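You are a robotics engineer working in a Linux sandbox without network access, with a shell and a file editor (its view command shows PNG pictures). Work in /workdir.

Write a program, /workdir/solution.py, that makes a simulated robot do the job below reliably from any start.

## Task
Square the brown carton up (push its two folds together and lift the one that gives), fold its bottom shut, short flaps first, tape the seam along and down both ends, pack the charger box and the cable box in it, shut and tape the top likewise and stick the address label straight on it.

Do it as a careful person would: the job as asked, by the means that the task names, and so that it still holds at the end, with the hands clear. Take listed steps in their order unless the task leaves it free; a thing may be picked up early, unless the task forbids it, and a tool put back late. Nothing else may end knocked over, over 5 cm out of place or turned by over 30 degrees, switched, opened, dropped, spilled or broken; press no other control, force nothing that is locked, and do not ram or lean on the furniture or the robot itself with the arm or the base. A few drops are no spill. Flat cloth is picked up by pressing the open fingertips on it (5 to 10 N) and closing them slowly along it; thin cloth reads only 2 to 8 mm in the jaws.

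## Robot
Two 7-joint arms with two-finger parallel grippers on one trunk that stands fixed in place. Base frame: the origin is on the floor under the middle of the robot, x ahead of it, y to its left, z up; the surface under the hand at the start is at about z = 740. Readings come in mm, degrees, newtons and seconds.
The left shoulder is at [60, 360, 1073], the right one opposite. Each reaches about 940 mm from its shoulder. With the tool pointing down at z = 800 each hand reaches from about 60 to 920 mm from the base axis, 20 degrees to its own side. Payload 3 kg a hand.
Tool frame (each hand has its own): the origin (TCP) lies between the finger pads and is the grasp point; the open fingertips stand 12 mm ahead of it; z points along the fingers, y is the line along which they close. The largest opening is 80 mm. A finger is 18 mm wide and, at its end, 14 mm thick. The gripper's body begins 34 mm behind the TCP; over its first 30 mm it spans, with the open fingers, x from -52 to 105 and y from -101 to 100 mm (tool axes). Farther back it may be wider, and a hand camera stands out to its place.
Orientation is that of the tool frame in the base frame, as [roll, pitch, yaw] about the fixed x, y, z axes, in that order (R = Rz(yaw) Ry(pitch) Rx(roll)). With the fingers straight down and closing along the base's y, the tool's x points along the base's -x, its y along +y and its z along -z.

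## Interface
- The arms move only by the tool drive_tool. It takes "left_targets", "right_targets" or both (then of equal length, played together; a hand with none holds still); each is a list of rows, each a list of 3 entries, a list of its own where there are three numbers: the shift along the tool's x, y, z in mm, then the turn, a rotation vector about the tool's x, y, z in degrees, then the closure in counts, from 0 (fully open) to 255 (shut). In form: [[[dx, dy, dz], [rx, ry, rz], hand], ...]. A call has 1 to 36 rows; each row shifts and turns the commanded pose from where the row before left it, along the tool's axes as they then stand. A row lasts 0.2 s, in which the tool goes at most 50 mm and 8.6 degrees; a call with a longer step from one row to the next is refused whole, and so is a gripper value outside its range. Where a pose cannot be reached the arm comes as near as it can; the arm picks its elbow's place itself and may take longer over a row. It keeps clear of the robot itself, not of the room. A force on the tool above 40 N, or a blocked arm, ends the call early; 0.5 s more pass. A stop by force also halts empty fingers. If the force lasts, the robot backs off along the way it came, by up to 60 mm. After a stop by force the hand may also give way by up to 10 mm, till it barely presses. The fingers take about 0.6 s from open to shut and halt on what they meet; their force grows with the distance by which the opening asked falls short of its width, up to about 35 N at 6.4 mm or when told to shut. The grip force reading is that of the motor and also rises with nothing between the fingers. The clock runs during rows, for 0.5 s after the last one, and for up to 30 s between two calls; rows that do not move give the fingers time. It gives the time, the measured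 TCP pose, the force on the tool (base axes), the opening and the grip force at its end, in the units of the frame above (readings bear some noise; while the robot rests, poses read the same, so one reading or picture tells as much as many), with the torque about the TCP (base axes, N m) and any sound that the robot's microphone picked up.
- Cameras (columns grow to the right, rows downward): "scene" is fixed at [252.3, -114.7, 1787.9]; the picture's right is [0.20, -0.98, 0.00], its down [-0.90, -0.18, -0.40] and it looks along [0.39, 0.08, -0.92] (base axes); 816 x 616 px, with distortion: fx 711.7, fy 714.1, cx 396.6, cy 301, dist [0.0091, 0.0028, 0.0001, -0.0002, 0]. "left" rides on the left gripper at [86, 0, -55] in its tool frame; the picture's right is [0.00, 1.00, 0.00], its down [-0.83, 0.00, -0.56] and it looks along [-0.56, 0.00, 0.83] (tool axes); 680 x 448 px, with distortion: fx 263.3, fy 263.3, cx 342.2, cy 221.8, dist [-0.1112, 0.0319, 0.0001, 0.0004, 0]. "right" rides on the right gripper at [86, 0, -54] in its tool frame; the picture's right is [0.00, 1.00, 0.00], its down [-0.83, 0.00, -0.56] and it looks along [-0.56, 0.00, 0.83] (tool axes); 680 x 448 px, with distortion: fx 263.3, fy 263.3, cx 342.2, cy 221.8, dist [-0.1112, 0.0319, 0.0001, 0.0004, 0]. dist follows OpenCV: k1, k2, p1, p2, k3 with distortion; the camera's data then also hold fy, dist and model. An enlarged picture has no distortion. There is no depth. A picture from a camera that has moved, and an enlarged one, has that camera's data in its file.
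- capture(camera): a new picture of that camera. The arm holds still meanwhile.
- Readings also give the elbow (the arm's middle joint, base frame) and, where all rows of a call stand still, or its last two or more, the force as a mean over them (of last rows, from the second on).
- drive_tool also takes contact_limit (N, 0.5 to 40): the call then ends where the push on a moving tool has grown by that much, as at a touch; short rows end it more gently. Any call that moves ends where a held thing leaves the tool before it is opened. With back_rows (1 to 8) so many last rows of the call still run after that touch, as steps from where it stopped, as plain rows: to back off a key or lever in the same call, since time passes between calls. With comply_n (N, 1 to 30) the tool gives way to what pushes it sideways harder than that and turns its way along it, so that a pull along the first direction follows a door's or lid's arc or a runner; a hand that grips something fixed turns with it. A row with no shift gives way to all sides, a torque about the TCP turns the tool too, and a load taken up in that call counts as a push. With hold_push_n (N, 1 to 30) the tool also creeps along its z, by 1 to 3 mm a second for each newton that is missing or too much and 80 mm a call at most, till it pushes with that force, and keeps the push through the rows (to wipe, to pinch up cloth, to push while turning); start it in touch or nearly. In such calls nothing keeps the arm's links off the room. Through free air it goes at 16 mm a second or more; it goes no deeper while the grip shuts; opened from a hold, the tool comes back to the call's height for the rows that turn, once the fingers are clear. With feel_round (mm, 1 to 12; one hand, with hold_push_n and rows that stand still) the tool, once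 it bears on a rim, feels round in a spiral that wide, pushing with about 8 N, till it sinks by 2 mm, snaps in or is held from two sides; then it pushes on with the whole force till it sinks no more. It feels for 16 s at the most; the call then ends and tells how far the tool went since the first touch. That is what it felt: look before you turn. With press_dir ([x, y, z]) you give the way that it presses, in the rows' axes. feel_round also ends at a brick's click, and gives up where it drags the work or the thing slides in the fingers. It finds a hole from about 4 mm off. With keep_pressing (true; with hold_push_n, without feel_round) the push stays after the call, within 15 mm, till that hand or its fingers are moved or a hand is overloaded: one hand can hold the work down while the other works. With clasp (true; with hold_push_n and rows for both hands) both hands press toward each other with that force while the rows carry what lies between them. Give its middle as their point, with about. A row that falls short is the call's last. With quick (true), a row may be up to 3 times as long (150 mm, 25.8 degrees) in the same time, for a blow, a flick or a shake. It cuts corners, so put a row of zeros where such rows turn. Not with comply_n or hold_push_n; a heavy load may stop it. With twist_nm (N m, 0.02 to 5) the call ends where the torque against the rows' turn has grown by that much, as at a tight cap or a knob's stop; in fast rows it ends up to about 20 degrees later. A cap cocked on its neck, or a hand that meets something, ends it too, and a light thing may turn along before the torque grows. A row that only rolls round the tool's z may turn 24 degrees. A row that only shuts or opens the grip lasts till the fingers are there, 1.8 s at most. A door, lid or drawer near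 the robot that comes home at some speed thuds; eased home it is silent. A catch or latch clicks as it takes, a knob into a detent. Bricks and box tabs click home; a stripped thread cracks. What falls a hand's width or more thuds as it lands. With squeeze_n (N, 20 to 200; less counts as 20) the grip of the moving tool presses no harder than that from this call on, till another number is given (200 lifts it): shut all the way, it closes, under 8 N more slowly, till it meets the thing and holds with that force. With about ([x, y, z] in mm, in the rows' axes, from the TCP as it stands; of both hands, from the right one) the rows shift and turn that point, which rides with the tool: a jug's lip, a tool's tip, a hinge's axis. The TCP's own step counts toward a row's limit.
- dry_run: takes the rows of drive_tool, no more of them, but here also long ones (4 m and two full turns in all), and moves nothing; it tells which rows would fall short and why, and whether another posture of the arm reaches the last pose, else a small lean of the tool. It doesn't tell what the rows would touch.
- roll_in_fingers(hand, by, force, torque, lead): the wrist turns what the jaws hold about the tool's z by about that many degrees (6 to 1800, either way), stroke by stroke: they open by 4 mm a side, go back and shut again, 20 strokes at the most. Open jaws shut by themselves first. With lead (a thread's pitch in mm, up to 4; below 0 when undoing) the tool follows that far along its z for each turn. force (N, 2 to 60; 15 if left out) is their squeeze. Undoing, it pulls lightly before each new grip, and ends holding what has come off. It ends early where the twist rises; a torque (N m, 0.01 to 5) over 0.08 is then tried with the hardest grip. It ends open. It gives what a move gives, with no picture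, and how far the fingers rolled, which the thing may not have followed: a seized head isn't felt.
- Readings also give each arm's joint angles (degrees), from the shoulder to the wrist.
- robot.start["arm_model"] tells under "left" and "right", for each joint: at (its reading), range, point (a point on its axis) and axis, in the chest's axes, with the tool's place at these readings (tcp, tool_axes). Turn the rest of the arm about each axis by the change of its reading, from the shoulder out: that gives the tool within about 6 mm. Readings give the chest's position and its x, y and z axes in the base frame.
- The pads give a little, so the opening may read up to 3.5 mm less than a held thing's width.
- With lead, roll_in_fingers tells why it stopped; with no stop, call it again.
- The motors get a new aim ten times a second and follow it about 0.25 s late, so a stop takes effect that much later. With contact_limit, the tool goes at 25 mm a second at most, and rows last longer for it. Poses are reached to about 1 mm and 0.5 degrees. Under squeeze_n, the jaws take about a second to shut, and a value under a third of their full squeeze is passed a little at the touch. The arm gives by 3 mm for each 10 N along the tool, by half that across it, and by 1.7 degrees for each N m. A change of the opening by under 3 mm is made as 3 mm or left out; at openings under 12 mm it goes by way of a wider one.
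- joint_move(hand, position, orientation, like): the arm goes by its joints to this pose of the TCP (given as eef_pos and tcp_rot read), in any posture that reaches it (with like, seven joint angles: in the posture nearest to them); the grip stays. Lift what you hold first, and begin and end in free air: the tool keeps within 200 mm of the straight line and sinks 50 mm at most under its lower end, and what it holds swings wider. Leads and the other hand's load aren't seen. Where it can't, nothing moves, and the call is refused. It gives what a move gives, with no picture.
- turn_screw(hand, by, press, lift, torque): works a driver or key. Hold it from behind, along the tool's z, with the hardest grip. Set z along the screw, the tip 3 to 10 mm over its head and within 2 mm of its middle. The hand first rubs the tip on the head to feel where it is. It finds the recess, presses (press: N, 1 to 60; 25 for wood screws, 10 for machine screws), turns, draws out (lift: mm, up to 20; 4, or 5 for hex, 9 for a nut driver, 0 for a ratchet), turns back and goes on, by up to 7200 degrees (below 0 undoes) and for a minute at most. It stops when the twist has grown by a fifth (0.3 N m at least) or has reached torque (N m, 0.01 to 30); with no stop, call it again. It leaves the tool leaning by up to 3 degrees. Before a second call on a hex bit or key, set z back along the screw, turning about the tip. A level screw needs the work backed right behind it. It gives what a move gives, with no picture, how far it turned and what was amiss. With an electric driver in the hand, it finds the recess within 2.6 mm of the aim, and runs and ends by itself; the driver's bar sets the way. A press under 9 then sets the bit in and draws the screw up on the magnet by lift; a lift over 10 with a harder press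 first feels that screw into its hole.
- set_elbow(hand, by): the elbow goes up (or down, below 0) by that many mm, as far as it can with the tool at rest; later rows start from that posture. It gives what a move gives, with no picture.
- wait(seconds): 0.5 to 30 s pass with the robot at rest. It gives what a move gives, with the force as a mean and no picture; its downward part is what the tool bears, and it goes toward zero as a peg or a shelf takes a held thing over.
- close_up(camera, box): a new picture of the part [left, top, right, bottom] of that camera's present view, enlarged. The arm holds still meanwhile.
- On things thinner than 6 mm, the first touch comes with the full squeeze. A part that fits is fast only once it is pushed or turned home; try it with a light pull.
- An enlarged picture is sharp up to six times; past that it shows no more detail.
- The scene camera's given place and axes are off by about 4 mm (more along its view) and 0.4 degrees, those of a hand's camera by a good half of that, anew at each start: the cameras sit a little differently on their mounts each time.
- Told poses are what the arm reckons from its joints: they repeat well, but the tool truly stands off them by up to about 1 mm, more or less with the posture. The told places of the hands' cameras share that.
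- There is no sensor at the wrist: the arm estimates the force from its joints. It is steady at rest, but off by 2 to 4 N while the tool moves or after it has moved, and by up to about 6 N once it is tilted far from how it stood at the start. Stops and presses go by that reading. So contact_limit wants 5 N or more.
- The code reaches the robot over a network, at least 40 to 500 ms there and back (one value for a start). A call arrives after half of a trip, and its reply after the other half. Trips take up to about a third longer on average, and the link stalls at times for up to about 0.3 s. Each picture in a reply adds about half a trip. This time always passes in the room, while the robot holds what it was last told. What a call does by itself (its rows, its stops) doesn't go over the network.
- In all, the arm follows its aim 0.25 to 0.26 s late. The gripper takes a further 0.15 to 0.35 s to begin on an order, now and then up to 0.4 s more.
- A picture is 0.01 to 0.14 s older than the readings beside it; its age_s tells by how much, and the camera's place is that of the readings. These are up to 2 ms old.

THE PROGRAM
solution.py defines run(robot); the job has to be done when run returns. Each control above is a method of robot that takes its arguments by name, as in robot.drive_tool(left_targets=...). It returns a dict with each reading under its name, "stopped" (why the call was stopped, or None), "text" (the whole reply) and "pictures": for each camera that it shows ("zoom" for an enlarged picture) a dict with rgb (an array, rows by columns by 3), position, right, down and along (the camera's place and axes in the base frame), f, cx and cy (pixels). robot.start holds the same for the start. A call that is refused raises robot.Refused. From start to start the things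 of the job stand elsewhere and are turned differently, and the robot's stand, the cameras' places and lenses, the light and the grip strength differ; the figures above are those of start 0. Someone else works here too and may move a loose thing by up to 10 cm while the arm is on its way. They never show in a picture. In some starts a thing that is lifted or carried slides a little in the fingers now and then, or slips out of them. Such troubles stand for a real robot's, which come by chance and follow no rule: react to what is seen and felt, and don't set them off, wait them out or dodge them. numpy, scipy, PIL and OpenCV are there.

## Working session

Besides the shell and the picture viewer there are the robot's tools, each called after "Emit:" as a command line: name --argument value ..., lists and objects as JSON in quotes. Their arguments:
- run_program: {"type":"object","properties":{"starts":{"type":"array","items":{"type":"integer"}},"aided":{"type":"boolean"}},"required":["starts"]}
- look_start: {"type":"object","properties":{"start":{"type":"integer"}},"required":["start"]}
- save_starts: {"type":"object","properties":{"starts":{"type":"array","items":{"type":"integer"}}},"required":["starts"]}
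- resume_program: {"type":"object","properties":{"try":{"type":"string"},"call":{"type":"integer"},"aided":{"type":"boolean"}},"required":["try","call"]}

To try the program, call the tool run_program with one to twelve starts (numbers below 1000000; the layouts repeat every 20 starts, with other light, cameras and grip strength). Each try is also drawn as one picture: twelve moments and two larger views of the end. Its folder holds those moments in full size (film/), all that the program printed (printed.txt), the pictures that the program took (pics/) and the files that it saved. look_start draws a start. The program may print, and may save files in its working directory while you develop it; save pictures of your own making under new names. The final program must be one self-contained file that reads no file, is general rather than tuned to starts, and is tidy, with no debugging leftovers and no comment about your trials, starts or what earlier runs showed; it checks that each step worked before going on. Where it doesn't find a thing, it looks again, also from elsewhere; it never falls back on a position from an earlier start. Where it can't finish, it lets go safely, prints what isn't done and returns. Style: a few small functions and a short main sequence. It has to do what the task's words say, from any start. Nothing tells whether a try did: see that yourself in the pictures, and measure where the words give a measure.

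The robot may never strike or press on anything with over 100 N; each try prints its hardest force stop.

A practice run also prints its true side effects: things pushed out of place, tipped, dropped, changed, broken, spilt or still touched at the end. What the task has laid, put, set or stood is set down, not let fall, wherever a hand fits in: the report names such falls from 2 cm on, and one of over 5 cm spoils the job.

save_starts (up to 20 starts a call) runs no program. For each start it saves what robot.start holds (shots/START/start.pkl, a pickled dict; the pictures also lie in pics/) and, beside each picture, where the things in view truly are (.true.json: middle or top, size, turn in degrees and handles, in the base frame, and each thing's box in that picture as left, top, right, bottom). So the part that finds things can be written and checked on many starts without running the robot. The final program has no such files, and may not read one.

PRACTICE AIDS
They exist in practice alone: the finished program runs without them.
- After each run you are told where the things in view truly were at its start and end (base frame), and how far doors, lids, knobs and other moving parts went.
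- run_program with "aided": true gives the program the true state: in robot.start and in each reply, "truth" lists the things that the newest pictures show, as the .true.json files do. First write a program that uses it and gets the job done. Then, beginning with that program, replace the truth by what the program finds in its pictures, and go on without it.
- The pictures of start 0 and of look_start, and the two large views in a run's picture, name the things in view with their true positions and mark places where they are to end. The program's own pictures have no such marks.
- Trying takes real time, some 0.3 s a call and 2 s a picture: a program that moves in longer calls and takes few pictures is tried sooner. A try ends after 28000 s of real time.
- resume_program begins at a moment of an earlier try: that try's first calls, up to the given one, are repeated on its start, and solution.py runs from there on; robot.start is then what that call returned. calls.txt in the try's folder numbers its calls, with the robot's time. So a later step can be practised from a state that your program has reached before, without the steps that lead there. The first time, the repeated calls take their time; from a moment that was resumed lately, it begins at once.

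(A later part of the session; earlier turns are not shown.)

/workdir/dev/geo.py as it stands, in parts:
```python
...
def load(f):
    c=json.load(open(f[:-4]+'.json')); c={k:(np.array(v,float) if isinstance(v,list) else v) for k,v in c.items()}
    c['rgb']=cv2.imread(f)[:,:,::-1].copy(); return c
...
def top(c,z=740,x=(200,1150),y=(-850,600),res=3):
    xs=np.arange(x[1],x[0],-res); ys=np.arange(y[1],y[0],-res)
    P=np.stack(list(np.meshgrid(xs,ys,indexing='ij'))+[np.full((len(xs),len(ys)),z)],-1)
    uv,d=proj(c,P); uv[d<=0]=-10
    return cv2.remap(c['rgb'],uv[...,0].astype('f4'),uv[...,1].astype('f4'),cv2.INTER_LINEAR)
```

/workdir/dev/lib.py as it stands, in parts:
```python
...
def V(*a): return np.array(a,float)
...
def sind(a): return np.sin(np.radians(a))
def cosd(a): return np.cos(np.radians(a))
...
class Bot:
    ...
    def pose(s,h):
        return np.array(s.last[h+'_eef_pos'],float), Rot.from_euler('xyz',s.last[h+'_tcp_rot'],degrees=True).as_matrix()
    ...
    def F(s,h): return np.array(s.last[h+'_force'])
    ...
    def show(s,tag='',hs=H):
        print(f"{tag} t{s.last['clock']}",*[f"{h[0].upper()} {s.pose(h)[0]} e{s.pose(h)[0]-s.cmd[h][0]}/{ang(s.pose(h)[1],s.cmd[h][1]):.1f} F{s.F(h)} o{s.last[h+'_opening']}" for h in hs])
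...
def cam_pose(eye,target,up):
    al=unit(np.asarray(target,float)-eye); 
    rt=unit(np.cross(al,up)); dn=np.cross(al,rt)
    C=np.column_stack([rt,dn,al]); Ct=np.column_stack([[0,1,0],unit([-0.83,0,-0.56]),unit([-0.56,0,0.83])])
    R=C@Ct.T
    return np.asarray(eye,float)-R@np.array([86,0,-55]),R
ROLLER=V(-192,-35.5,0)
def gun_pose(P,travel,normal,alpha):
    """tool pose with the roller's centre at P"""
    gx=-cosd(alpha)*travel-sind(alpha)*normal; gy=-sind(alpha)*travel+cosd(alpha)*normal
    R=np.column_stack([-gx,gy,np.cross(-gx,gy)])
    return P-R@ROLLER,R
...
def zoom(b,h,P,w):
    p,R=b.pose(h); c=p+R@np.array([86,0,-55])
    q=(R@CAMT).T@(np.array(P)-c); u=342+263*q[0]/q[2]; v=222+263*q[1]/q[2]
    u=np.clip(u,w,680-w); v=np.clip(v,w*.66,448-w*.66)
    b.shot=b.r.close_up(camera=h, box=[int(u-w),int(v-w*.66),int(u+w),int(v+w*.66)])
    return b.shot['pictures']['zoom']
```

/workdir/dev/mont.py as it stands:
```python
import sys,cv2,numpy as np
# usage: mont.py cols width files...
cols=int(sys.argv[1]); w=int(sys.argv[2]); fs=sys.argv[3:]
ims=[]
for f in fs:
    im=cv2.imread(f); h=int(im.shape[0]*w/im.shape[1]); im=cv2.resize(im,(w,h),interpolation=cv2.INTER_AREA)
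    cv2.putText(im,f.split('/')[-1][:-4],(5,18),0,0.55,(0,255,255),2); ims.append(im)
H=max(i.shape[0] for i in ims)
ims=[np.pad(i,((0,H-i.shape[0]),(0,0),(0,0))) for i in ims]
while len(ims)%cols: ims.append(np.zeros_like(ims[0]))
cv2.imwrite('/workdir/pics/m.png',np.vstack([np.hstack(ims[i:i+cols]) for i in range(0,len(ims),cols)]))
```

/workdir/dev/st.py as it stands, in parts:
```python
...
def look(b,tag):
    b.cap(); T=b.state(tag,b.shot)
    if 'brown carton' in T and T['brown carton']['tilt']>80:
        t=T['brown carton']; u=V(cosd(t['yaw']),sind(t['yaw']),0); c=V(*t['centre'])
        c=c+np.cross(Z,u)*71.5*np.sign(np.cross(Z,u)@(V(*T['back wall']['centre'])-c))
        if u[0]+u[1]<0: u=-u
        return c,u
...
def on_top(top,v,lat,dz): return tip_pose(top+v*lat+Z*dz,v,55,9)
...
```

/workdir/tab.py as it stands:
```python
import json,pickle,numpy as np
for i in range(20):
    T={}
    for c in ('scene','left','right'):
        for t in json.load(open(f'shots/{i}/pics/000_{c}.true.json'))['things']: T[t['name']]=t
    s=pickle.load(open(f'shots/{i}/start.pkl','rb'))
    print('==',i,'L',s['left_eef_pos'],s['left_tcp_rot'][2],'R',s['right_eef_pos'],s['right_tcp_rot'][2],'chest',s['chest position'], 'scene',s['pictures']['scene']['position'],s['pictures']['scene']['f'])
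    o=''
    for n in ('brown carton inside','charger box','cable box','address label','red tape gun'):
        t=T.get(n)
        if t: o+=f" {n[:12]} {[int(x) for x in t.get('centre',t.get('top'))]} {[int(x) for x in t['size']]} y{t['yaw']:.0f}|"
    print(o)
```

Emit:
resume_program --try "030_start9" --call 68 --aided true

```text
start 9: the program ran to its end; ended at 187 s after 27 calls; force stops 0; side effects: pc gun is still touched; picture: runs/032_start9/film.png
truly, at the start (base frame, mm): brown carton middle [564.0, -154.0, 742.0], turned -123.0 degrees; charger box middle [603.0, 125.0, 758.0], turned 133.0 degrees; brown carton inside top [527.0, -130.0, 813.0], turned -123.0 degrees; cable box middle [490.0, 240.0, 753.0], turned -102.0 degrees; address label middle [748.0, 83.0, 815.0], turned -93.0 degrees; brown carton back wall middle [489.0, -271.0, 751.0], turned to 178.0 degrees (shut 90.0, open 0.0); brown carton back bottom flap middle [416.0, -225.0, 751.0], turned to 0.0 degrees (shut 90.0, open 0.0); brown carton right wall middle [473.0, -297.0, 744.0], turned to 2.0 degrees (shut 90.0, open 0.0); brown carton left wall middle [581.0, -128.0, 748.0], turned to 2.0 degrees (shut 90.0, open 0.0); brown carton right bottom flap middle [403.0, -252.0, 744.0], turned to -0.0 degrees (shut 90.0, open 0.0); brown carton front bottom flap middle [492.0, -107.0, 742.0], turned to 0.0 degrees (shut 90.0, open 0.0); brown carton back top flap middle [562.0, -318.0, 751.0], turned to 0.0 degrees (shut 90.0, open 0.0); brown carton left bottom flap middle [511.0, -84.0, 748.0], turned to 0.0 degrees (shut 90.0, open 0.0); brown carton right top flap middle [542.0, -341.0, 744.0], turned to -0.0 degrees (shut 90.0, open 0.0); brown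 carton front top flap middle [637.0, -200.0, 742.0], turned to 0.0 degrees (shut 90.0, open 0.0); brown carton left top flap middle [650.0, -173.0, 748.0], turned to 0.0 degrees (shut 90.0, open 0.0)
truly, at the end (base frame, mm): brown carton middle [519.0, 39.0, 861.0], turned -172.0 degrees; address label middle [748.0, 83.0, 815.0], turned -93.0 degrees; red tape gun middle [344.0, -62.0, 1051.0], turned -1.0 degrees; brown carton front bottom flap middle [524.0, 4.0, 913.0], turned to 89.0 degrees (shut 90.0, open 0.0); brown carton left bottom flap middle [592.0, -22.0, 908.0], turned to 89.9 degrees (shut 90.0, open 0.0); brown carton right bottom flap middle [461.0, -43.0, 908.0], turned to 89.9 degrees (shut 90.0, open 0.0); brown carton back bottom flap middle [530.0, -69.0, 912.0], turned to 90.2 degrees (shut 90.0, open 0.0); brown carton right wall middle [426.0, -47.0, 861.0], turned to 87.9 degrees (shut 90.0, open 0.0); brown carton left wall middle [628.0, -18.0, 861.0], turned to 87.9 degrees (shut 90.0, open 0.0); brown carton back wall middle [535.0, -104.0, 861.0], turned to 92.1 degrees (shut 90.0, open 0.0); brown carton right top flap middle [426.0, -47.0, 779.0], turned to 0.0 degrees (shut 90.0, open 0.0); brown carton back top flap middle [535.0, -103.0, 775.0], turned to 0.7 degrees (shut 90.0, open 0.0); label feeder middle [774.0, 82.0, 777.0], turned -93.0 degrees
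truly, parts that move: brown carton back wall turns from 90 (shut) to 0 (open) degrees: 178 at the start, 92.1 to 178 on the way, 92.1 at the end; brown carton back bottom flap turns from 90 (shut) to 0 (open) degrees: 0 at the start, 0 to 90.4 on the way, 90.2 at the end; brown carton right wall turns from 90 (shut) to 0 (open) degrees: 2 at the start, 2 to 87.9 on the way, 87.9 at the end; brown carton left wall turns from 90 (shut) to 0 (open) degrees: 2 at the start, 2 to 87.9 on the way, 87.9 at the end; brown carton right bottom flap turns from 90 (shut) to 0 (open) degrees: -0 at the start, -0 to 90 on the way, 89.9 at the end; brown carton front bottom flap turns from 90 (shut) to 0 (open) degrees: 0 at the start, 0 to 89 on the way, 89 at the end; brown carton back top flap turns from 90 (shut) to 0 (open) degrees: 0 at the start, -0.3 to 1.1 on the way, 0.7 at the end; brown carton left bottom flap turns from 90 (shut) to 0 (open) degrees: 0 at the start, 0 to 90.2 on the way, 89.9 at the end
   !! heard: rip
press roller 112,-56 F[7.6 1.4 0.9] T-1.13 L[-2.1  2.  18.1] o22.1
   !! heard: rip
up roller 111,-5 F[ 5.4  1.9 -1.3] T-0.95 L[-2.2  2.1 18.1] o22.1
   !! heard: rip
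corner roller 90,11 F[ 1.1  1.4 -0.6] T-0.06 L[-0.5  2.1 16.5] o21.8
   !! heard: rip, rip
top roller 42,11 F[ 7.5 -0.6  7.2] T-0.48 L[-4.3  4.1 16.6] o21.8
top roller -17,10 F[3.2 1.4 0. ] T0.05 L[ 0.6  0.9 15.9] o21.8
top C[518, 39, 861] y-172 t90 W87,93,87 B[lrfb]90,90,88,90 T[lrfb]?,0,?,1
moved t167.4 L [497.9  21.1 928.2] e[2.6 0.3 5.4]/0.5 F[-2.1  2.9 23. ] o0.0 R [ 543.5  -29.2 1116.4] e[0.2 0.4 1.9]/0.3 F[ 0.6 -1.9 -2.7] o21.8
moved C[518, 39, 861] y-172 t90 W87,93,87 B[lrfb]90,90,88,90 T[lrfb]?,0,?,1
   !! heard: snap
top roller -62,10 F[ 1.2  0.7 -0.1] T0.01 L[ 1.1  4.  22.3] o21.8
top roller -106,10 F[2.6 1.6 0.4] T0.12 L[ 0.5  2.5 21.2] o21.8
corner roller -114,-10 F[0.3 0.6 0.9] T0.18 L[ 0.3  2.4 21. ] o21.8
down roller -114,-56 F[ 0.   2.  -0.4] T0.4 L[ 0.   2.5 21. ] o21.8
tilt52 roller -116,-57 F[-6.3  1.1  1.8] T0.76 L[ 0.1  2.6 20.8] o21.8
tilt59 roller -119,-56 F[-7.  -0.6  5.2] T0.95 L[-0.1  2.6 20.9] o22.1
tilt66 roller -119,-54 F[-8.9 -0.2 10.4] T0.84 L[-0.8  3.8 24.1] o22.7
off roller -136,-56 F[1.3 0.7 0.9] T0.19 L[-0.9  3.7 24.4] o22.1
off roller -171,-17 F[ 1.6  1.4 -1. ] T0.02 L[ 0.1  2.8 24. ] o22.1
end C[519, 39, 861] y-172 t90 W88,92,88 B[lrfb]90,90,89,90 T[lrfb]?,0,?,1
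```

```bash
cd /workdir; python dev/mont.py 4 480 runs/032_start9/pics/*zoom.png
```

```text
(no output)
```

View /workdir/pics/m.png

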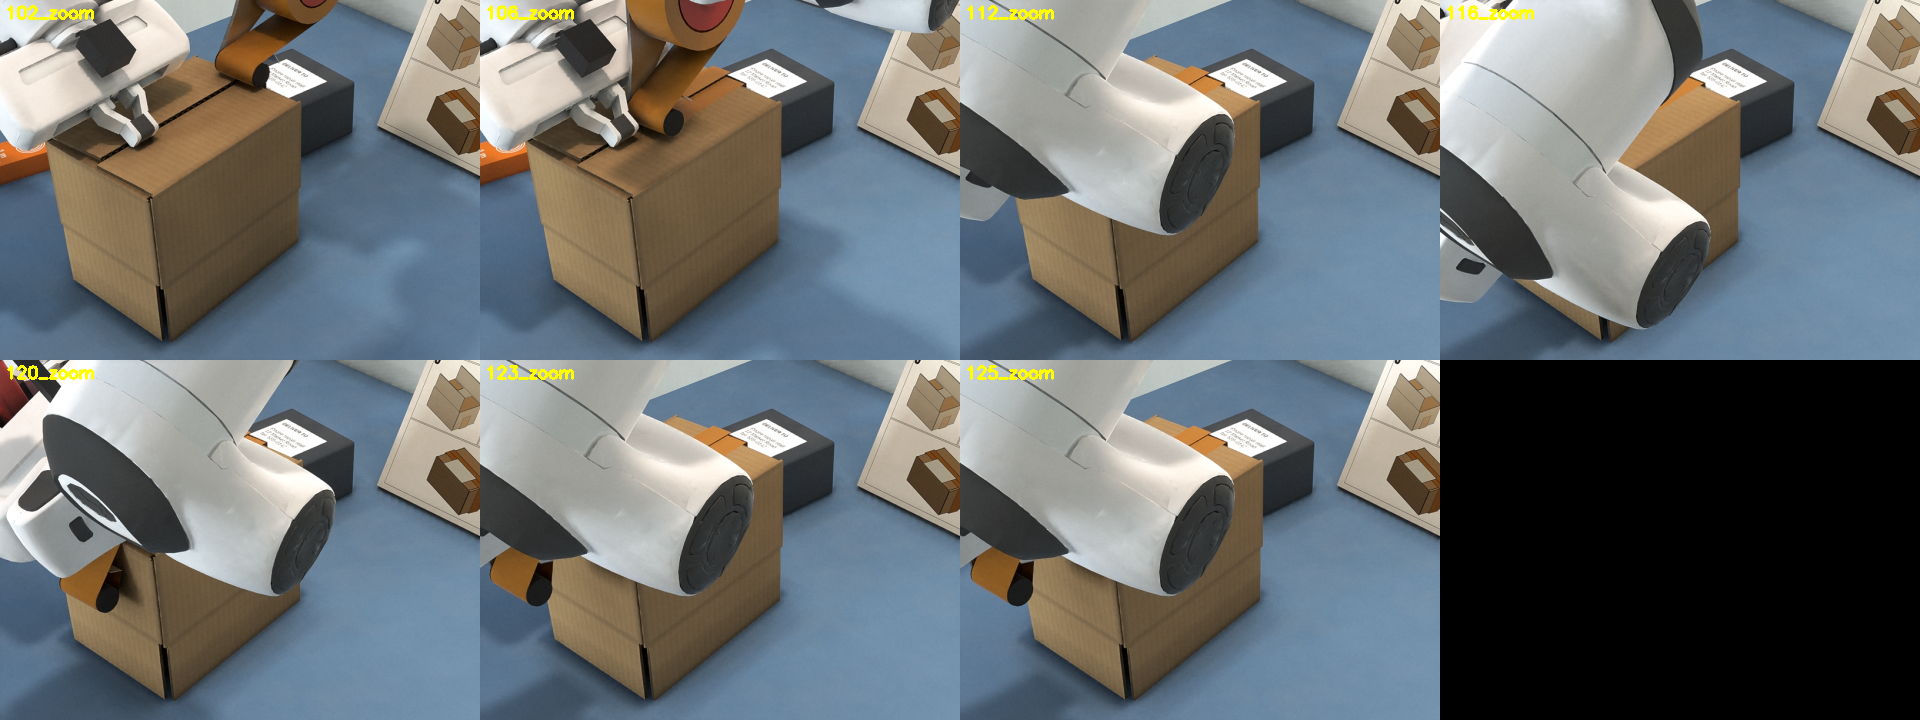

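```bash
cd /workdir
cat > dev/e4.py <<'EOF'
def run(robot):
    b=Bot(robot); b.quiet=True
    c=V(522,-32.5,914); u=V(cosd(8),sind(8),0); v=np.cross(Z,u); f0=b.F('right')
    def G(a,z,phi,al,N=10,D=4,gap=0):
        n=u*cosd(phi)+Z*sind(phi); t=-u*sind(phi)+Z*cosd(phi)
        P=c+u*a+Z*z+n*(11+gap); p,R=gun_pose(P,-u,Z,al); r=P-p; F=N*n-D*t
        return p-0.2*F-np.cross(np.cross(r,F),r)*2.97e-5,R
    def go(P,tag,**k):
        b.go(right=P,step=10,turn=4,rest=1,**k); p,R=b.pose('right'); r=p+R@ROLLER-c
        print(tag,f'roller {r@u:.0f},{r[2]:.0f} F{b.F("right")-f0} T{b.last["right_torque"][1]} L{b.F("left")} o{b.last["right_opening"]}')
    def snap(): b.r.close_up(camera='scene',box=[200,120,500,420])
    p,R=b.cmd['left']; b.go(left=(p-Z*2.5,R))
    go([G(103,-55,0,115,0,0,3),G(103,-55,0,115,8,0)],'press'); go([G(103,-45,0,115,8),G(103,-5,0,115,8)],'up')
    go([G(103,0,f,115,8) for f in (0,22,45,68,90)]+[G(93,0,90,115)],'corner'); snap()
    go(G(25,0,90,115),'top'); snap(); look(b,'top')
    b.go(left=[on_top(c-u*55,v,-8,15),on_top(c-u*55,v,50,15),on_top(c-u*20,v,52,15),on_top(c-u*20,v,52,-5)],step=15); b.show('moved')
    go([G(25,0,90,al,4,0) for al in range(115,39,-5)],'turn')
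    go([G(20,0,90,40),G(-40,0,90,40)],'top'); go(G(-100,0,90,40),'top')
    go([G(-103,0,f,40,8) for f in (90,112,135,158,180)]+[G(-103,-10,180,40,8)],'corner'); go(G(-103,-58,180,40,8),'down')
    for al in (46,52,58): go(G(-103,-58,180,al,6,0),f'tilt{al}')
    go(G(-103,-58,180,58,0,0,15),'off'); go(G(-103,-40,180,58,0,0,60),'off')
    go(G(-103,100,180,90,0,0,60),'off'); p,R=b.cmd['right']; b.go(right=(p+V(200,-300,0),R))
    b.go(left=on_top(c,v,150,100)); snap(); look(b,'end')
    b.go(left=cam_pose(c+u*200+v*90+Z*110,c+u*100-Z*20,Z)); zoom(b,'left',c+u*100-Z*20,110)
EOF
cat dev/lib.py dev/sq.py dev/st.py dev/e4.py > solution.py
```

```text
(no output)
```

Emit:
resume_program --try "030_start9" --call 68 --aided true

```text
start 9: the program ran to its end; ended at 201 s after 26 calls; force stops 0; side effects: pc gun is still touched; picture: runs/033_start9/film.png
truly, at the start (base frame, mm): brown carton middle [564.0, -154.0, 742.0], turned -123.0 degrees; charger box middle [603.0, 125.0, 758.0], turned 133.0 degrees; brown carton inside top [527.0, -130.0, 813.0], turned -123.0 degrees; cable box middle [490.0, 240.0, 753.0], turned -102.0 degrees; address label middle [748.0, 83.0, 815.0], turned -93.0 degrees; brown carton back wall middle [489.0, -271.0, 751.0], turned to 178.0 degrees (shut 90.0, open 0.0); brown carton back bottom flap middle [416.0, -225.0, 751.0], turned to 0.0 degrees (shut 90.0, open 0.0); brown carton right wall middle [473.0, -297.0, 744.0], turned to 2.0 degrees (shut 90.0, open 0.0); brown carton left wall middle [581.0, -128.0, 748.0], turned to 2.0 degrees (shut 90.0, open 0.0); brown carton right bottom flap middle [403.0, -252.0, 744.0], turned to -0.0 degrees (shut 90.0, open 0.0); brown carton front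 bottom flap middle [492.0, -107.0, 742.0], turned to 0.0 degrees (shut 90.0, open 0.0); brown carton back top flap middle [562.0, -318.0, 751.0], turned to 0.0 degrees (shut 90.0, open 0.0); brown carton left bottom flap middle [511.0, -84.0, 748.0], turned to 0.0 degrees (shut 90.0, open 0.0); brown carton right top flap middle [542.0, -341.0, 744.0], turned to -0.0 degrees (shut 90.0, open 0.0); brown carton front top flap middle [637.0, -200.0, 742.0], turned to 0.0 degrees (shut 90.0, open 0.0); brown carton left top flap middle [650.0, -173.0, 748.0], turned to 0.0 degrees (shut 90.0, open 0.0)
truly, at the end (base frame, mm): brown carton middle [519.0, 38.0, 861.0], turned -171.0 degrees; brown carton inside top [530.0, -33.0, 906.0], turned -171.0 degrees; cable box middle [490.0, 240.0, 753.0], turned -102.0 degrees; address label middle [748.0, 83.0, 815.0], turned -93.0 degrees; red tape gun middle [602.0, -352.0, 1159.0], turned -107.0 degrees; brown carton left wall middle [627.0, -18.0, 861.0], turned to 87.3 degrees (shut 90.0, open 0.0); brown carton left bottom flap middle [592.0, -22.0, 908.0], turned to 89.8 degrees (shut 90.0, open 0.0); brown carton front bottom flap middle [524.0, 3.0, 912.0], turned to 89.6 degrees (shut 90.0, open 0.0); brown carton left top flap middle [627.0, -18.0, 779.0], turned to -0.0 degrees (shut 90.0, open 0.0); label feeder middle [774.0, 82.0, 777.0], turned -93.0 degrees; brown carton back bottom flap middle [529.0, -69.0, 912.0], turned to 90.1 degrees (shut 90.0, open 0.0); brown carton front top flap middle [519.0, 38.0, 775.0], turned to 0.7 degrees (shut 90.0, open 0.0); brown carton back wall middle [534.0, -105.0, 861.0], turned to 92.7 degrees (shut 90.0, open 0.0); brown carton right bottom flap middle [462.0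, -45.0, 908.0], turned to 89.8 degrees (shut 90.0, open 0.0); brown carton back top flap middle [534.0, -104.0, 775.0], turned to 1.2 degrees (shut 90.0, open 0.0); brown carton right wall middle [426.0, -49.0, 861.0], turned to 87.3 degrees (shut 90.0, open 0.0)
truly, parts that move: brown carton back wall turns from 90 (shut) to 0 (open) degrees: 178 at the start, 92.7 to 178 on the way, 92.7 at the end; brown carton back bottom flap turns from 90 (shut) to 0 (open) degrees: 0 at the start, 0 to 90.4 on the way, 90.1 at the end; brown carton right wall turns from 90 (shut) to 0 (open) degrees: 2 at the start, 2 to 87.3 on the way, 87.3 at the end; brown carton left wall turns from 90 (shut) to 0 (open) degrees: 2 at the start, 2 to 87.3 on the way, 87.3 at the end; brown carton right bottom flap turns from 90 (shut) to 0 (open) degrees: -0 at the start, -0 to 90 on the way, 89.8 at the end; brown carton front bottom flap turns from 90 (shut) to 0 (open) degrees: 0 at the start, 0 to 89.6 on the way, 89.6 at the end; brown carton back top flap turns from 90 (shut) to 0 (open) degrees: 0 at the start, 0 to 1.3 on the way, 1.2 at the end; brown carton left bottom flap turns from 90 (shut) to 0 (open) degrees: 0 at the start, 0 to 90.2 on the way, 89.8 at the end
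   !! heard: rip
press roller 113,-52 F[ 8.2  2.4 -0.3] T-1.09 L[-2.   1.7 17. ] o22.1
   !! heard: rip
up roller 106,4 F[5.2 0.6 0.3] T-0.32 L[-1.7  1.5 16.9] o22.4
corner roller 93,10 F[1.2 0.3 1.3] T0.12 L[ 0.2  2.5 16.4] o21.8
   !! heard: rip
top roller 31,10 F[11.1  0.3  8.5] T-0.47 L[-8.3  3.9 17.5] o21.8
top C[518, 39, 861] y-172 t90 W87,93,87 B[lrfb]90,90,89,90 T[lrfb]?,0,?,1
moved t164.9 L [496.3  21.1 927.6] e[2.  0.3 4.3]/0.5 F[-0.4  3.4 18.7] o0.0 R [ 660.4  -13.1 1082. ] e[-0.1 -0.1  1.7]/0.8 F[-0.9 -3.   1.1] o21.8
turn roller 22,10 F[2.3 0.8 0.6] T0.05 L[-0.1  1.2 19.7] o21.8
   !! heard: rip, rip
top roller -46,8 F[3.1 1.2 5.3] T-0.54 L[-0.6  2.2 19.6] o21.8
   !! heard: rip
top roller -112,2 F[2.1 1.8 0.5] T0.17 L[-0.4  2.4 20.3] o21.8
corner roller -114,-9 F[-1.5  2.   0.6] T0.46 L[-1.7  1.9 19. ] o21.8
down roller -113,-57 F[-1.4  0.9  0.3] T0.59 L[-1.1  2.1 19.4] o21.8
   !! heard: snap, rip, snap
tilt46 roller -114,-55 F[-3.3  0.7 -0.7] T0.69 L[ 0.8  2.6 19.4] o21.8
tilt52 roller -115,-55 F[-5.7 -0.4  0.3] T0.94 L[ 0.8  2.6 19.4] o22.1
tilt58 roller -113,-54 F[-6.9  0.2  1.3] T0.81 L[ 1.1  2.9 18.9] o22.4
off roller -130,-56 F[1.4 1.7 0.1] T0.06 L[ 1.2  3.5 19.7] o22.1
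off roller -175,-38 F[2.2 1.8 0.7] T0.13 L[ 1.4  2.8 18.7] o22.1
off roller -173,103 F[ 2.3  0.5 -0.2] T-0.03 L[ 0.1  2.3 20.1] o21.8
end C[519, 38, 861] y-171 t90 W87,93,87 B[lrfb]90,90,90,90 T[lrfb]?,0,?,1
```

```bash
cd /workdir; python dev/mont.py 2 800 runs/033_start9/pics/*zoom.png
```

```text
(no output)
```

View /workdir/pics/m.png

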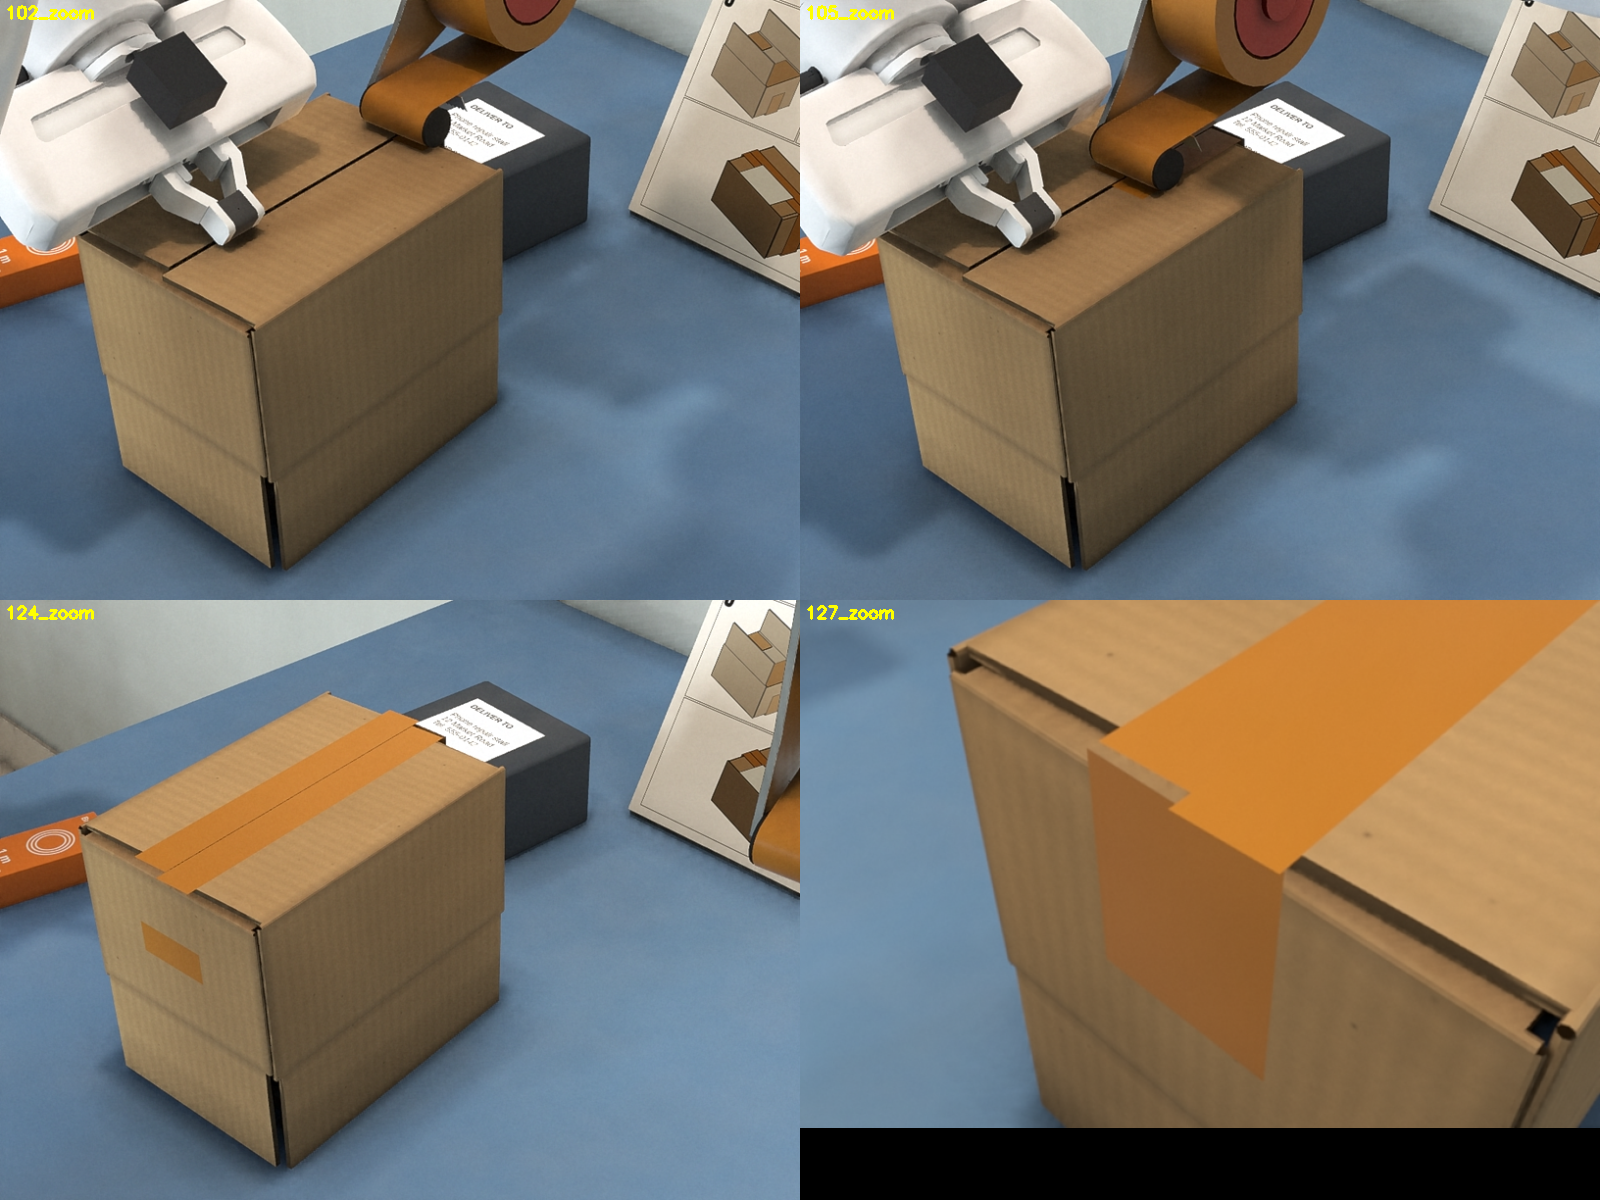

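```bash
cd /workdir
cp dev/e4.py dev/e4_tape.py; python tab.py; cat dev/geo.py; cat dev/aik.py; python -c "import matplotlib; print(matplotlib.__version__)"
```

```text
== 0 L [463.5, 268.7, 1055.0] -180.0 R [566.6, -223.0, 993.8] 180.0 chest [-0.2, 0.1, 1073.1] scene [ 252.3 -114.7 1787.9] 711.7
 brown carton [663, 0, 813] [188, 128] y-174| charger box [569, 279, 758] [52, 85, 36] y1| cable box [619, 157, 753] [48, 100, 26] y-54| address labe [745, 169, 815] [76, 114, 0] y-89| red tape gun [570, -416, 769] [307, 125, 58] y28|
== 1 L [526.0, 245.5, 1082.0] 179.9 R [597.9, -290.9, 1019.1] 180.0 chest [0.2, 0.0, 1072.9] scene [ 117.9 1142.1 1828.4] 834.2
 brown carton [586, -108, 813] [188, 128] y-107| charger box [653, 101, 758] [52, 85, 36] y-41| cable box [710, 241, 753] [48, 100, 26] y-124| address labe [876, 153, 815] [76, 114, 0] y-79| red tape gun [645, -484, 769] [307, 125, 58] y7|
== 2 L [479.0, 76.6, 1056.9] -179.9 R [500.9, -271.6, 1036.3] 180.0 chest [-0.0, -0.1, 1073.1] scene [ -40.9 -580.6 1356.2] 834.2
 brown carton [484, -181, 813] [188, 128] y-149| charger box [693, -116, 758] [52, 85, 36] y-159| cable box [649, 62, 753] [48, 100, 26] y147| address labe [775, 77, 815] [76, 114, 0] y-97|
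== 3 L [494.8, 169.2, 1064.3] -180.0 R [620.4, -316.7, 1077.1] 180.0 chest [0.0, 0.1, 1073.0] scene [ 187.8 -631.3 1494.9] 757.5
 brown carton [614, -195, 813] [188, 128] y-108| charger box [616, 23, 758] [52, 85, 36] y47| cable box [456, 166, 753] [48, 100, 26] y154| address labe [795, 62, 815] [76, 114, 0] y-104|
== 4 L [555.6, 143.7, 979.8] 180.0 R [531.7, -433.4, 1061.2] -179.9 chest [0.1, -0.0, 1073.2] scene [  55.7 -690.6 1382.1] 795.2
 brown carton [493, -274, 813] [188, 128] y-34| charger box [738, -102, 758] [52, 85, 36] y-131| cable box [573, 122, 753] [48, 100, 26] y-129| address labe [810, 75, 815] [76, 114, 0] y-72| red tape gun [579, -603, 769] [307, 125, 58] y37|
== 5 L [605.5, 247.5, 988.5] 180.0 R [469.6, -220.0, 1030.9] 180.0 chest [-0.1, -0.0, 1072.9] scene [ 493.4   36.5 1750.2] 480.4
 brown carton [568, -83, 813] [188, 128] y-103| charger box [717, 146, 758] [52, 85, 36] y157| cable box [605, 235, 753] [48, 100, 26] y-81| address labe [857, 233, 815] [76, 114, 0] y-69| red tape gun [686, -416, 769] [307, 125, 58] y21|
== 6 L [603.2, 236.9, 1020.4] -180.0 R [499.0, -261.0, 1071.9] -179.9 chest [-0.1, 0.1, 1073.0] scene [   9.8 -606.6 1355.3] 703.1
 brown carton [528, -153, 813] [188, 128] y154| charger box [702, -45, 758] [52, 85, 36] y81| cable box [649, 147, 753] [48, 100, 26] y-76| address labe [798, 146, 815] [76, 114, 0] y-70|
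== 7 L [420.9, 574.0, 1079.9] 180.0 R [456.5, -318.6, 975.9] -179.9 chest [0.1, 0.1, 1072.9] scene [ 275.   675.8 1671.2] 834.2
 brown carton [576, -255, 813] [188, 128] y-101| charger box [544, -63, 758] [52, 85, 36] y44| cable box [656, 88, 753] [48, 100, 26] y119| address labe [804, 49, 815] [76, 114, 0] y-93|
== 8 L [648.2, 198.3, 1017.0] -179.9 R [489.8, -223.1, 1032.1] 180.0 chest [-0.0, 0.1, 1073.1] scene [ 483.9 -667.6 1501.1] 647.2
 brown carton [660, -141, 813] [188, 128] y-79| charger box [671, 39, 758] [52, 85, 36] y-14| cable box [580, 174, 753] [48, 100, 26] y94| address labe [802, 161, 815] [76, 114, 0] y-90| red tape gun [639, -507, 769] [307, 125, 58] y30|
== 9 L [610.8, 183.5, 1011.7] -179.9 R [497.8, -207.1, 977.8] -179.9 chest [-0.0, -0.0, 1072.8] scene [  90.3 -651.  1369.2] 759.9
 brown carton [527, -130, 813] [188, 128] y-123| charger box [603, 125, 758] [52, 85, 36] y133| cable box [490, 240, 753] [48, 100, 26] y-102| address labe [748, 83, 815] [76, 114, 0] y-93|
== 10 L [523.4, 271.1, 1010.5] -179.9 R [605.6, -173.8, 1027.9] 180.0 chest [0.2, 0.0, 1073.0] scene [ 311.7 -656.2 1330.6] 806.7
 brown carton [616, -30, 813] [188, 128] y-139| charger box [675, 171, 758] [52, 85, 36] y-16| cable box [578, 282, 753] [48, 100, 26] y-177| address labe [801, 230, 815] [76, 114, 0] y-70|
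== 11 L [497.0, 149.5, 1073.1] -179.9 R [571.9, -374.7, 993.4] -179.9 chest [-0.0, 0.1, 1072.9] scene [ -88.2 1468.4 2202.7] 834.2
 brown carton [621, -187, 813] [188, 128] y-103| charger box [524, 29, 758] [52, 85, 36] y-130| cable box [668, -18, 753] [48, 100, 26] y81| address labe [700, 161, 815] [76, 114, 0] y-116| red tape gun [684, -622, 769] [307, 125, 58] y-9|
== 12 L [639.7, 208.6, 1009.0] 180.0 R [465.0, -361.9, 1080.1] 180.0 chest [-0.0, 0.0, 1072.9] scene [-218.2 -770.3 1543.6] 834.2
 brown carton [577, -202, 813] [188, 128] y140| charger box [635, -15, 758] [52, 85, 36] y-5| cable box [591, 129, 753] [48, 100, 26] y128| address labe [798, 35, 815] [76, 114, 0] y-90| red tape gun [528, -566, 769] [307, 125, 58] y17|
== 13 L [489.3, 200.3, 1045.4] -180.0 R [616.9, -252.8, 1033.5] -179.9 chest [0.1, -0.0, 1073.1] scene [ 159.6 -667.5 1401.3] 715.9
 brown carton [638, -144, 813] [188, 128] y-129| charger box [599, 78, 758] [52, 85, 36] y-46| cable box [597, 228, 753] [48, 100, 26] y134| address labe [786, 141, 815] [76, 114, 0] y-105|
== 14 L [622.4, 308.0, 1015.2] -179.9 R [646.4, -246.9, 1079.2] 180.0 chest [-0.1, -0.0, 1072.9] scene [  23.5 -710.4 1725.3] 834.2
 brown carton [605, -106, 813] [188, 128] y-120| charger box [671, 66, 758] [52, 85, 36] y-154| cable box [504, 129, 753] [48, 100, 26] y124| address labe [808, 165, 815] [76, 114, 0] y-121|
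== 15 L [579.1, 171.0, 1082.3] 180.0 R [457.5, -258.6, 1033.5] 180.0 chest [-0.1, -0.1, 1073.1] scene [ 233.4 -752.9 1381.9] 734.3
 brown carton [648, -210, 813] [188, 128] y-118| charger box [636, -27, 758] [52, 85, 36] y107| cable box [625, 155, 753] [48, 100, 26] y114| address labe [748, 156, 815] [76, 114, 0] y-74|
== 16 L [498.9, 147.8, 1046.3] -179.9 R [550.6, -269.9, 981.8] 180.0 chest [-0.1, -0.0, 1073.0] scene [ 200.7 -738.8 1896.4] 834.2
 brown carton [522, -182, 813] [188, 128] y-116| charger box [678, -17, 758] [52, 85, 36] y-112| cable box [555, 198, 753] [48, 100, 26] y-86| address labe [759, 140, 815] [76, 114, 0] y-109|
== 17 L [581.2, 320.2, 1083.2] 179.9 R [474.9, -232.5, 1082.8] 180.0 chest [0.1, 0.1, 1073.2] scene [ 418.9 -553.9 1508.6] 675.0
 brown carton [735, -93, 813] [188, 128] y153| charger box [745, 94, 758] [52, 85, 36] y-85| cable box [757, 239, 753] [48, 100, 26] y6| address labe [860, 173, 815] [76, 114, 0] y-113| red tape gun [692, -442, 769] [307, 125, 58] y16|
== 18 L [429.7, 306.6, 1057.8] 179.6 R [542.2, -103.6, 1084.1] 180.0 chest [0.2, -0.1, 1073.1] scene [ 368.3 -620.  1457.4] 691.2
 brown carton [592, 42, 813] [188, 128] y-166| charger box [480, 192, 758] [52, 85, 36] y-118| cable box [508, 335, 753] [48, 100, 26] y-173| address labe [836, 187, 815] [76, 114, 0] y-73|
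== 19 L [512.8, 153.3, 978.5] 180.0 R [591.7, -318.0, 1073.5] -180.0 chest [-0.0, -0.1, 1072.9] scene [-377.2 1372.2 2075.8] 834.2
 brown carton [643, -104, 813] [188, 128] y-153| charger box [685, 84, 758] [52, 85, 36] y145| cable box [565, 226, 753] [48, 100, 26] y127| address labe [840, 136, 815] [76, 114, 0] y-78| red tape gun [828, -489, 769] [307, 125, 58] y-1|
import json,numpy as np,cv2
np.set_printoptions(precision=1, suppress=True, linewidth=200)
def load(f):
    c=json.load(open(f[:-4]+'.json')); c={k:(np.array(v,float) if isinstance(v,list) else v) for k,v in c.items()}
    c['rgb']=cv2.imread(f)[:,:,::-1].copy(); return c
def ray(c,u,v):
    K=np.array([[c['f'],0,c['cx']],[0,c.get('fy',c['f']),c['cy']],[0,0,1]])
    x,y=cv2.undistortPoints(np.array([[[u,v]]],float),K,c.get('dist',np.zeros(5)))[0,0]
    d=c['right']*x+c['down']*y+c['along']; return d/np.linalg.norm(d)
def onz(c,u,v,z):
    d=ray(c,u,v); return c['position']+d*(z-c['position'][2])/d[2]
def tri(obs):
    A=np.zeros((3,3));b=np.zeros(3)
    for c,u,v in obs:
        d=ray(c,u,v);M=np.eye(3)-np.outer(d,d);A+=M;b+=M@c['position']
    p=np.linalg.solve(A,b)
    return p,[round(float(np.linalg.norm(np.cross(p-c['position'],ray(c,u,v)))),1) for c,u,v in obs]
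def proj(c,P):
    P=np.asarray(P,float); q=(P-c['position'])@np.column_stack([c['right'],c['down'],c['along']])
    x,y=q[...,0]/q[...,2],q[...,1]/q[...,2]; r2=x*x+y*y; k=c.get('dist',np.zeros(5))
    s=1+k[0]*r2+k[1]*r2*r2
    return np.stack([c['f']*(x*s+2*k[2]*x*y+k[3]*(r2+2*x*x))+c['cx'],c.get('fy',c['f'])*(y*s+k[2]*(r2+2*y*y)+2*k[3]*x*y)+c['cy']],-1),q[...,2]
def top(c,z=740,x=(200,1150),y=(-850,600),res=3):
    xs=np.arange(x[1],x[0],-res); ys=np.arange(y[1],y[0],-res)
    P=np.stack(list(np.meshgrid(xs,ys,indexing='ij'))+[np.full((len(xs),len(ys)),z)],-1)
    uv,d=proj(c,P); uv[d<=0]=-10
    return cv2.remap(c['rgb'],uv[...,0].astype('f4'),uv[...,1].astype('f4'),cv2.INTER_LINEAR)
import numpy as np
RG=np.array([[-164,164],[-99,99],[-164,164],[6,174],[-164,164],[-33,179],[-209,119.]])
def Rz(a):
    c,s=np.cos(a),np.sin(a);o=np.zeros_like(a);return np.stack([c,-s,o,s,c,o,o,o,o+1],-1).reshape(a.shape+(3,3))
def Ry(a):
    c,s=np.cos(a),np.sin(a);o=np.zeros_like(a);return np.stack([c,o,s,o,o+1,o,-s,o,c],-1).reshape(a.shape+(3,3))
def allik(h,p,R,dq=1.5):
    """returns q (n,7), elbow (n,3), wrist (n,3)"""
    S=np.array([60,360 if h=='left' else -360,1073.]); sg=-1 if h=='left' else 1
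    q7=np.radians(np.arange(-209,119.1,dq)); R6=R@Rz(-sg*q7); W=p-207*R[:,2]+88*R6[:,:,0]
    d=S-W; L=np.linalg.norm(d,axis=1); a=np.hypot(316,82.5); b=np.hypot(384,82.5)
    with np.errstate(invalid='ignore'):
        q4=np.pi-np.arccos((a*a+b*b-L*L)/(2*a*b))+np.arctan2(82.5,316)+np.arctan2(82.5,384)
        f=(np.swapaxes(Ry(q4),1,2)@np.array([-82.5,0,-316]))+np.array([82.5,0,-384])
        v=np.einsum('nji,nj->ni',R6,d); r=np.hypot(v[:,0],v[:,2]); ph=np.arctan2(-v[:,0],v[:,2]); out=[]
        for s in (1,-1):
            q6=ph+s*np.arccos(f[:,2]/r); q6=(q6+np.pi/2)%(2*np.pi)-np.pi/2
            v5=np.einsum('nij,nj->ni',Ry(q6),v); q5=np.arctan2(-v5[:,1]*np.sign(f[:,0]),v5[:,0]*np.sign(f[:,0]))
            R3=R6@Ry(-q6)@Rz(-q5)@Ry(-q4); E=S+R3@np.array([82.5,0,316])
            for t in (1,-1):
                q2=t*np.arccos(R3[:,2,2]); q1=np.arctan2(t*R3[:,1,2],t*R3[:,0,2]); q3=np.arctan2(t*R3[:,2,1],-t*R3[:,2,0])
                out.append(np.hstack([np.degrees(np.stack([sg*q1,q2,sg*q3,q4,sg*q5,q6,q7],1)),E,W]))
    o=np.vstack(out); o=o[np.isfinite(o).all(1)]; q=o[:,:7]
    m=np.minimum(q-RG[:,0],RG[:,1]-q).min(1); k=m>0
    return q[k],m[k],o[k,7:10],o[k,10:]
def best(h,p,R,q5max=125,zmin=1100):
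    q,m,E,W=allik(h,p,R); k=(abs(q[:,4])<q5max)&(E[:,2]>zmin)&(abs(q[:,0])<120)&(abs(q[:,2])<120)&(E[:,1]*(1 if h=='left' else -1)>130)
    if not k.any(): return -1,None,None
    i=np.argmax(np.where(k,m,-1)); return m[i],q[i],E[i]
if __name__=='__main__':
    from lib import *
    import kin
    for h,p in (('left',V(463.5,268.7,1055)),('right',V(566.6,-223,993.8))):
        R=rot(V(1,2,.5),30)@DOWN
        q,m,E,W=allik(h,p,R); print(len(q),max(np.linalg.norm(kin.fk(h,x)[0]-p) for x in q),best(h,p,R))Traceback (most recent call last):
  File "<string>", line 1, in <module>
    import matplotlib; print(matplotlib.__version__)
    ^^^^^^^^^^^^^^^^^
ModuleNotFoundError: No module named 'matplotlib'
```

```bash
cd /workdir; cat > dev/tops.py <<'EOF'
import sys; sys.path.insert(0,'/workdir/dev')
from geo import *
import glob
ims=[]
for s in range(20):
    T=None
    for n in ('scene','left','right'):
        f=glob.glob(f'/workdir/shots/{s}/pics/*{n}.png')[0]; c=load(f); t=top(c,x=(200,1100),y=(-800,560),res=3.6)
        if T is None: T=t
        else:
            m=(T.sum(2)==0); T[m]=t[m]
    T=np.ascontiguousarray(T[:,:,::-1])
    for x in range(200,1101,100):
        for y in range(-800,561,100): cv2.circle(T,(int((560-y)/3.6),int((1100-x)/3.6)),2 if (x==500 and y==0) else 1,(0,255,255) if x!=500 and y!=0 else (0,0,255),-1)
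    cv2.putText(T,str(s),(5,18),0,0.6,(0,255,255),2); ims.append(T)
cv2.imwrite('/workdir/pics/m.png',np.vstack([np.hstack(ims[i:i+5]) for i in range(0,20,5)]))
EOF
python dev/tops.py
```

```text
(no output)
```

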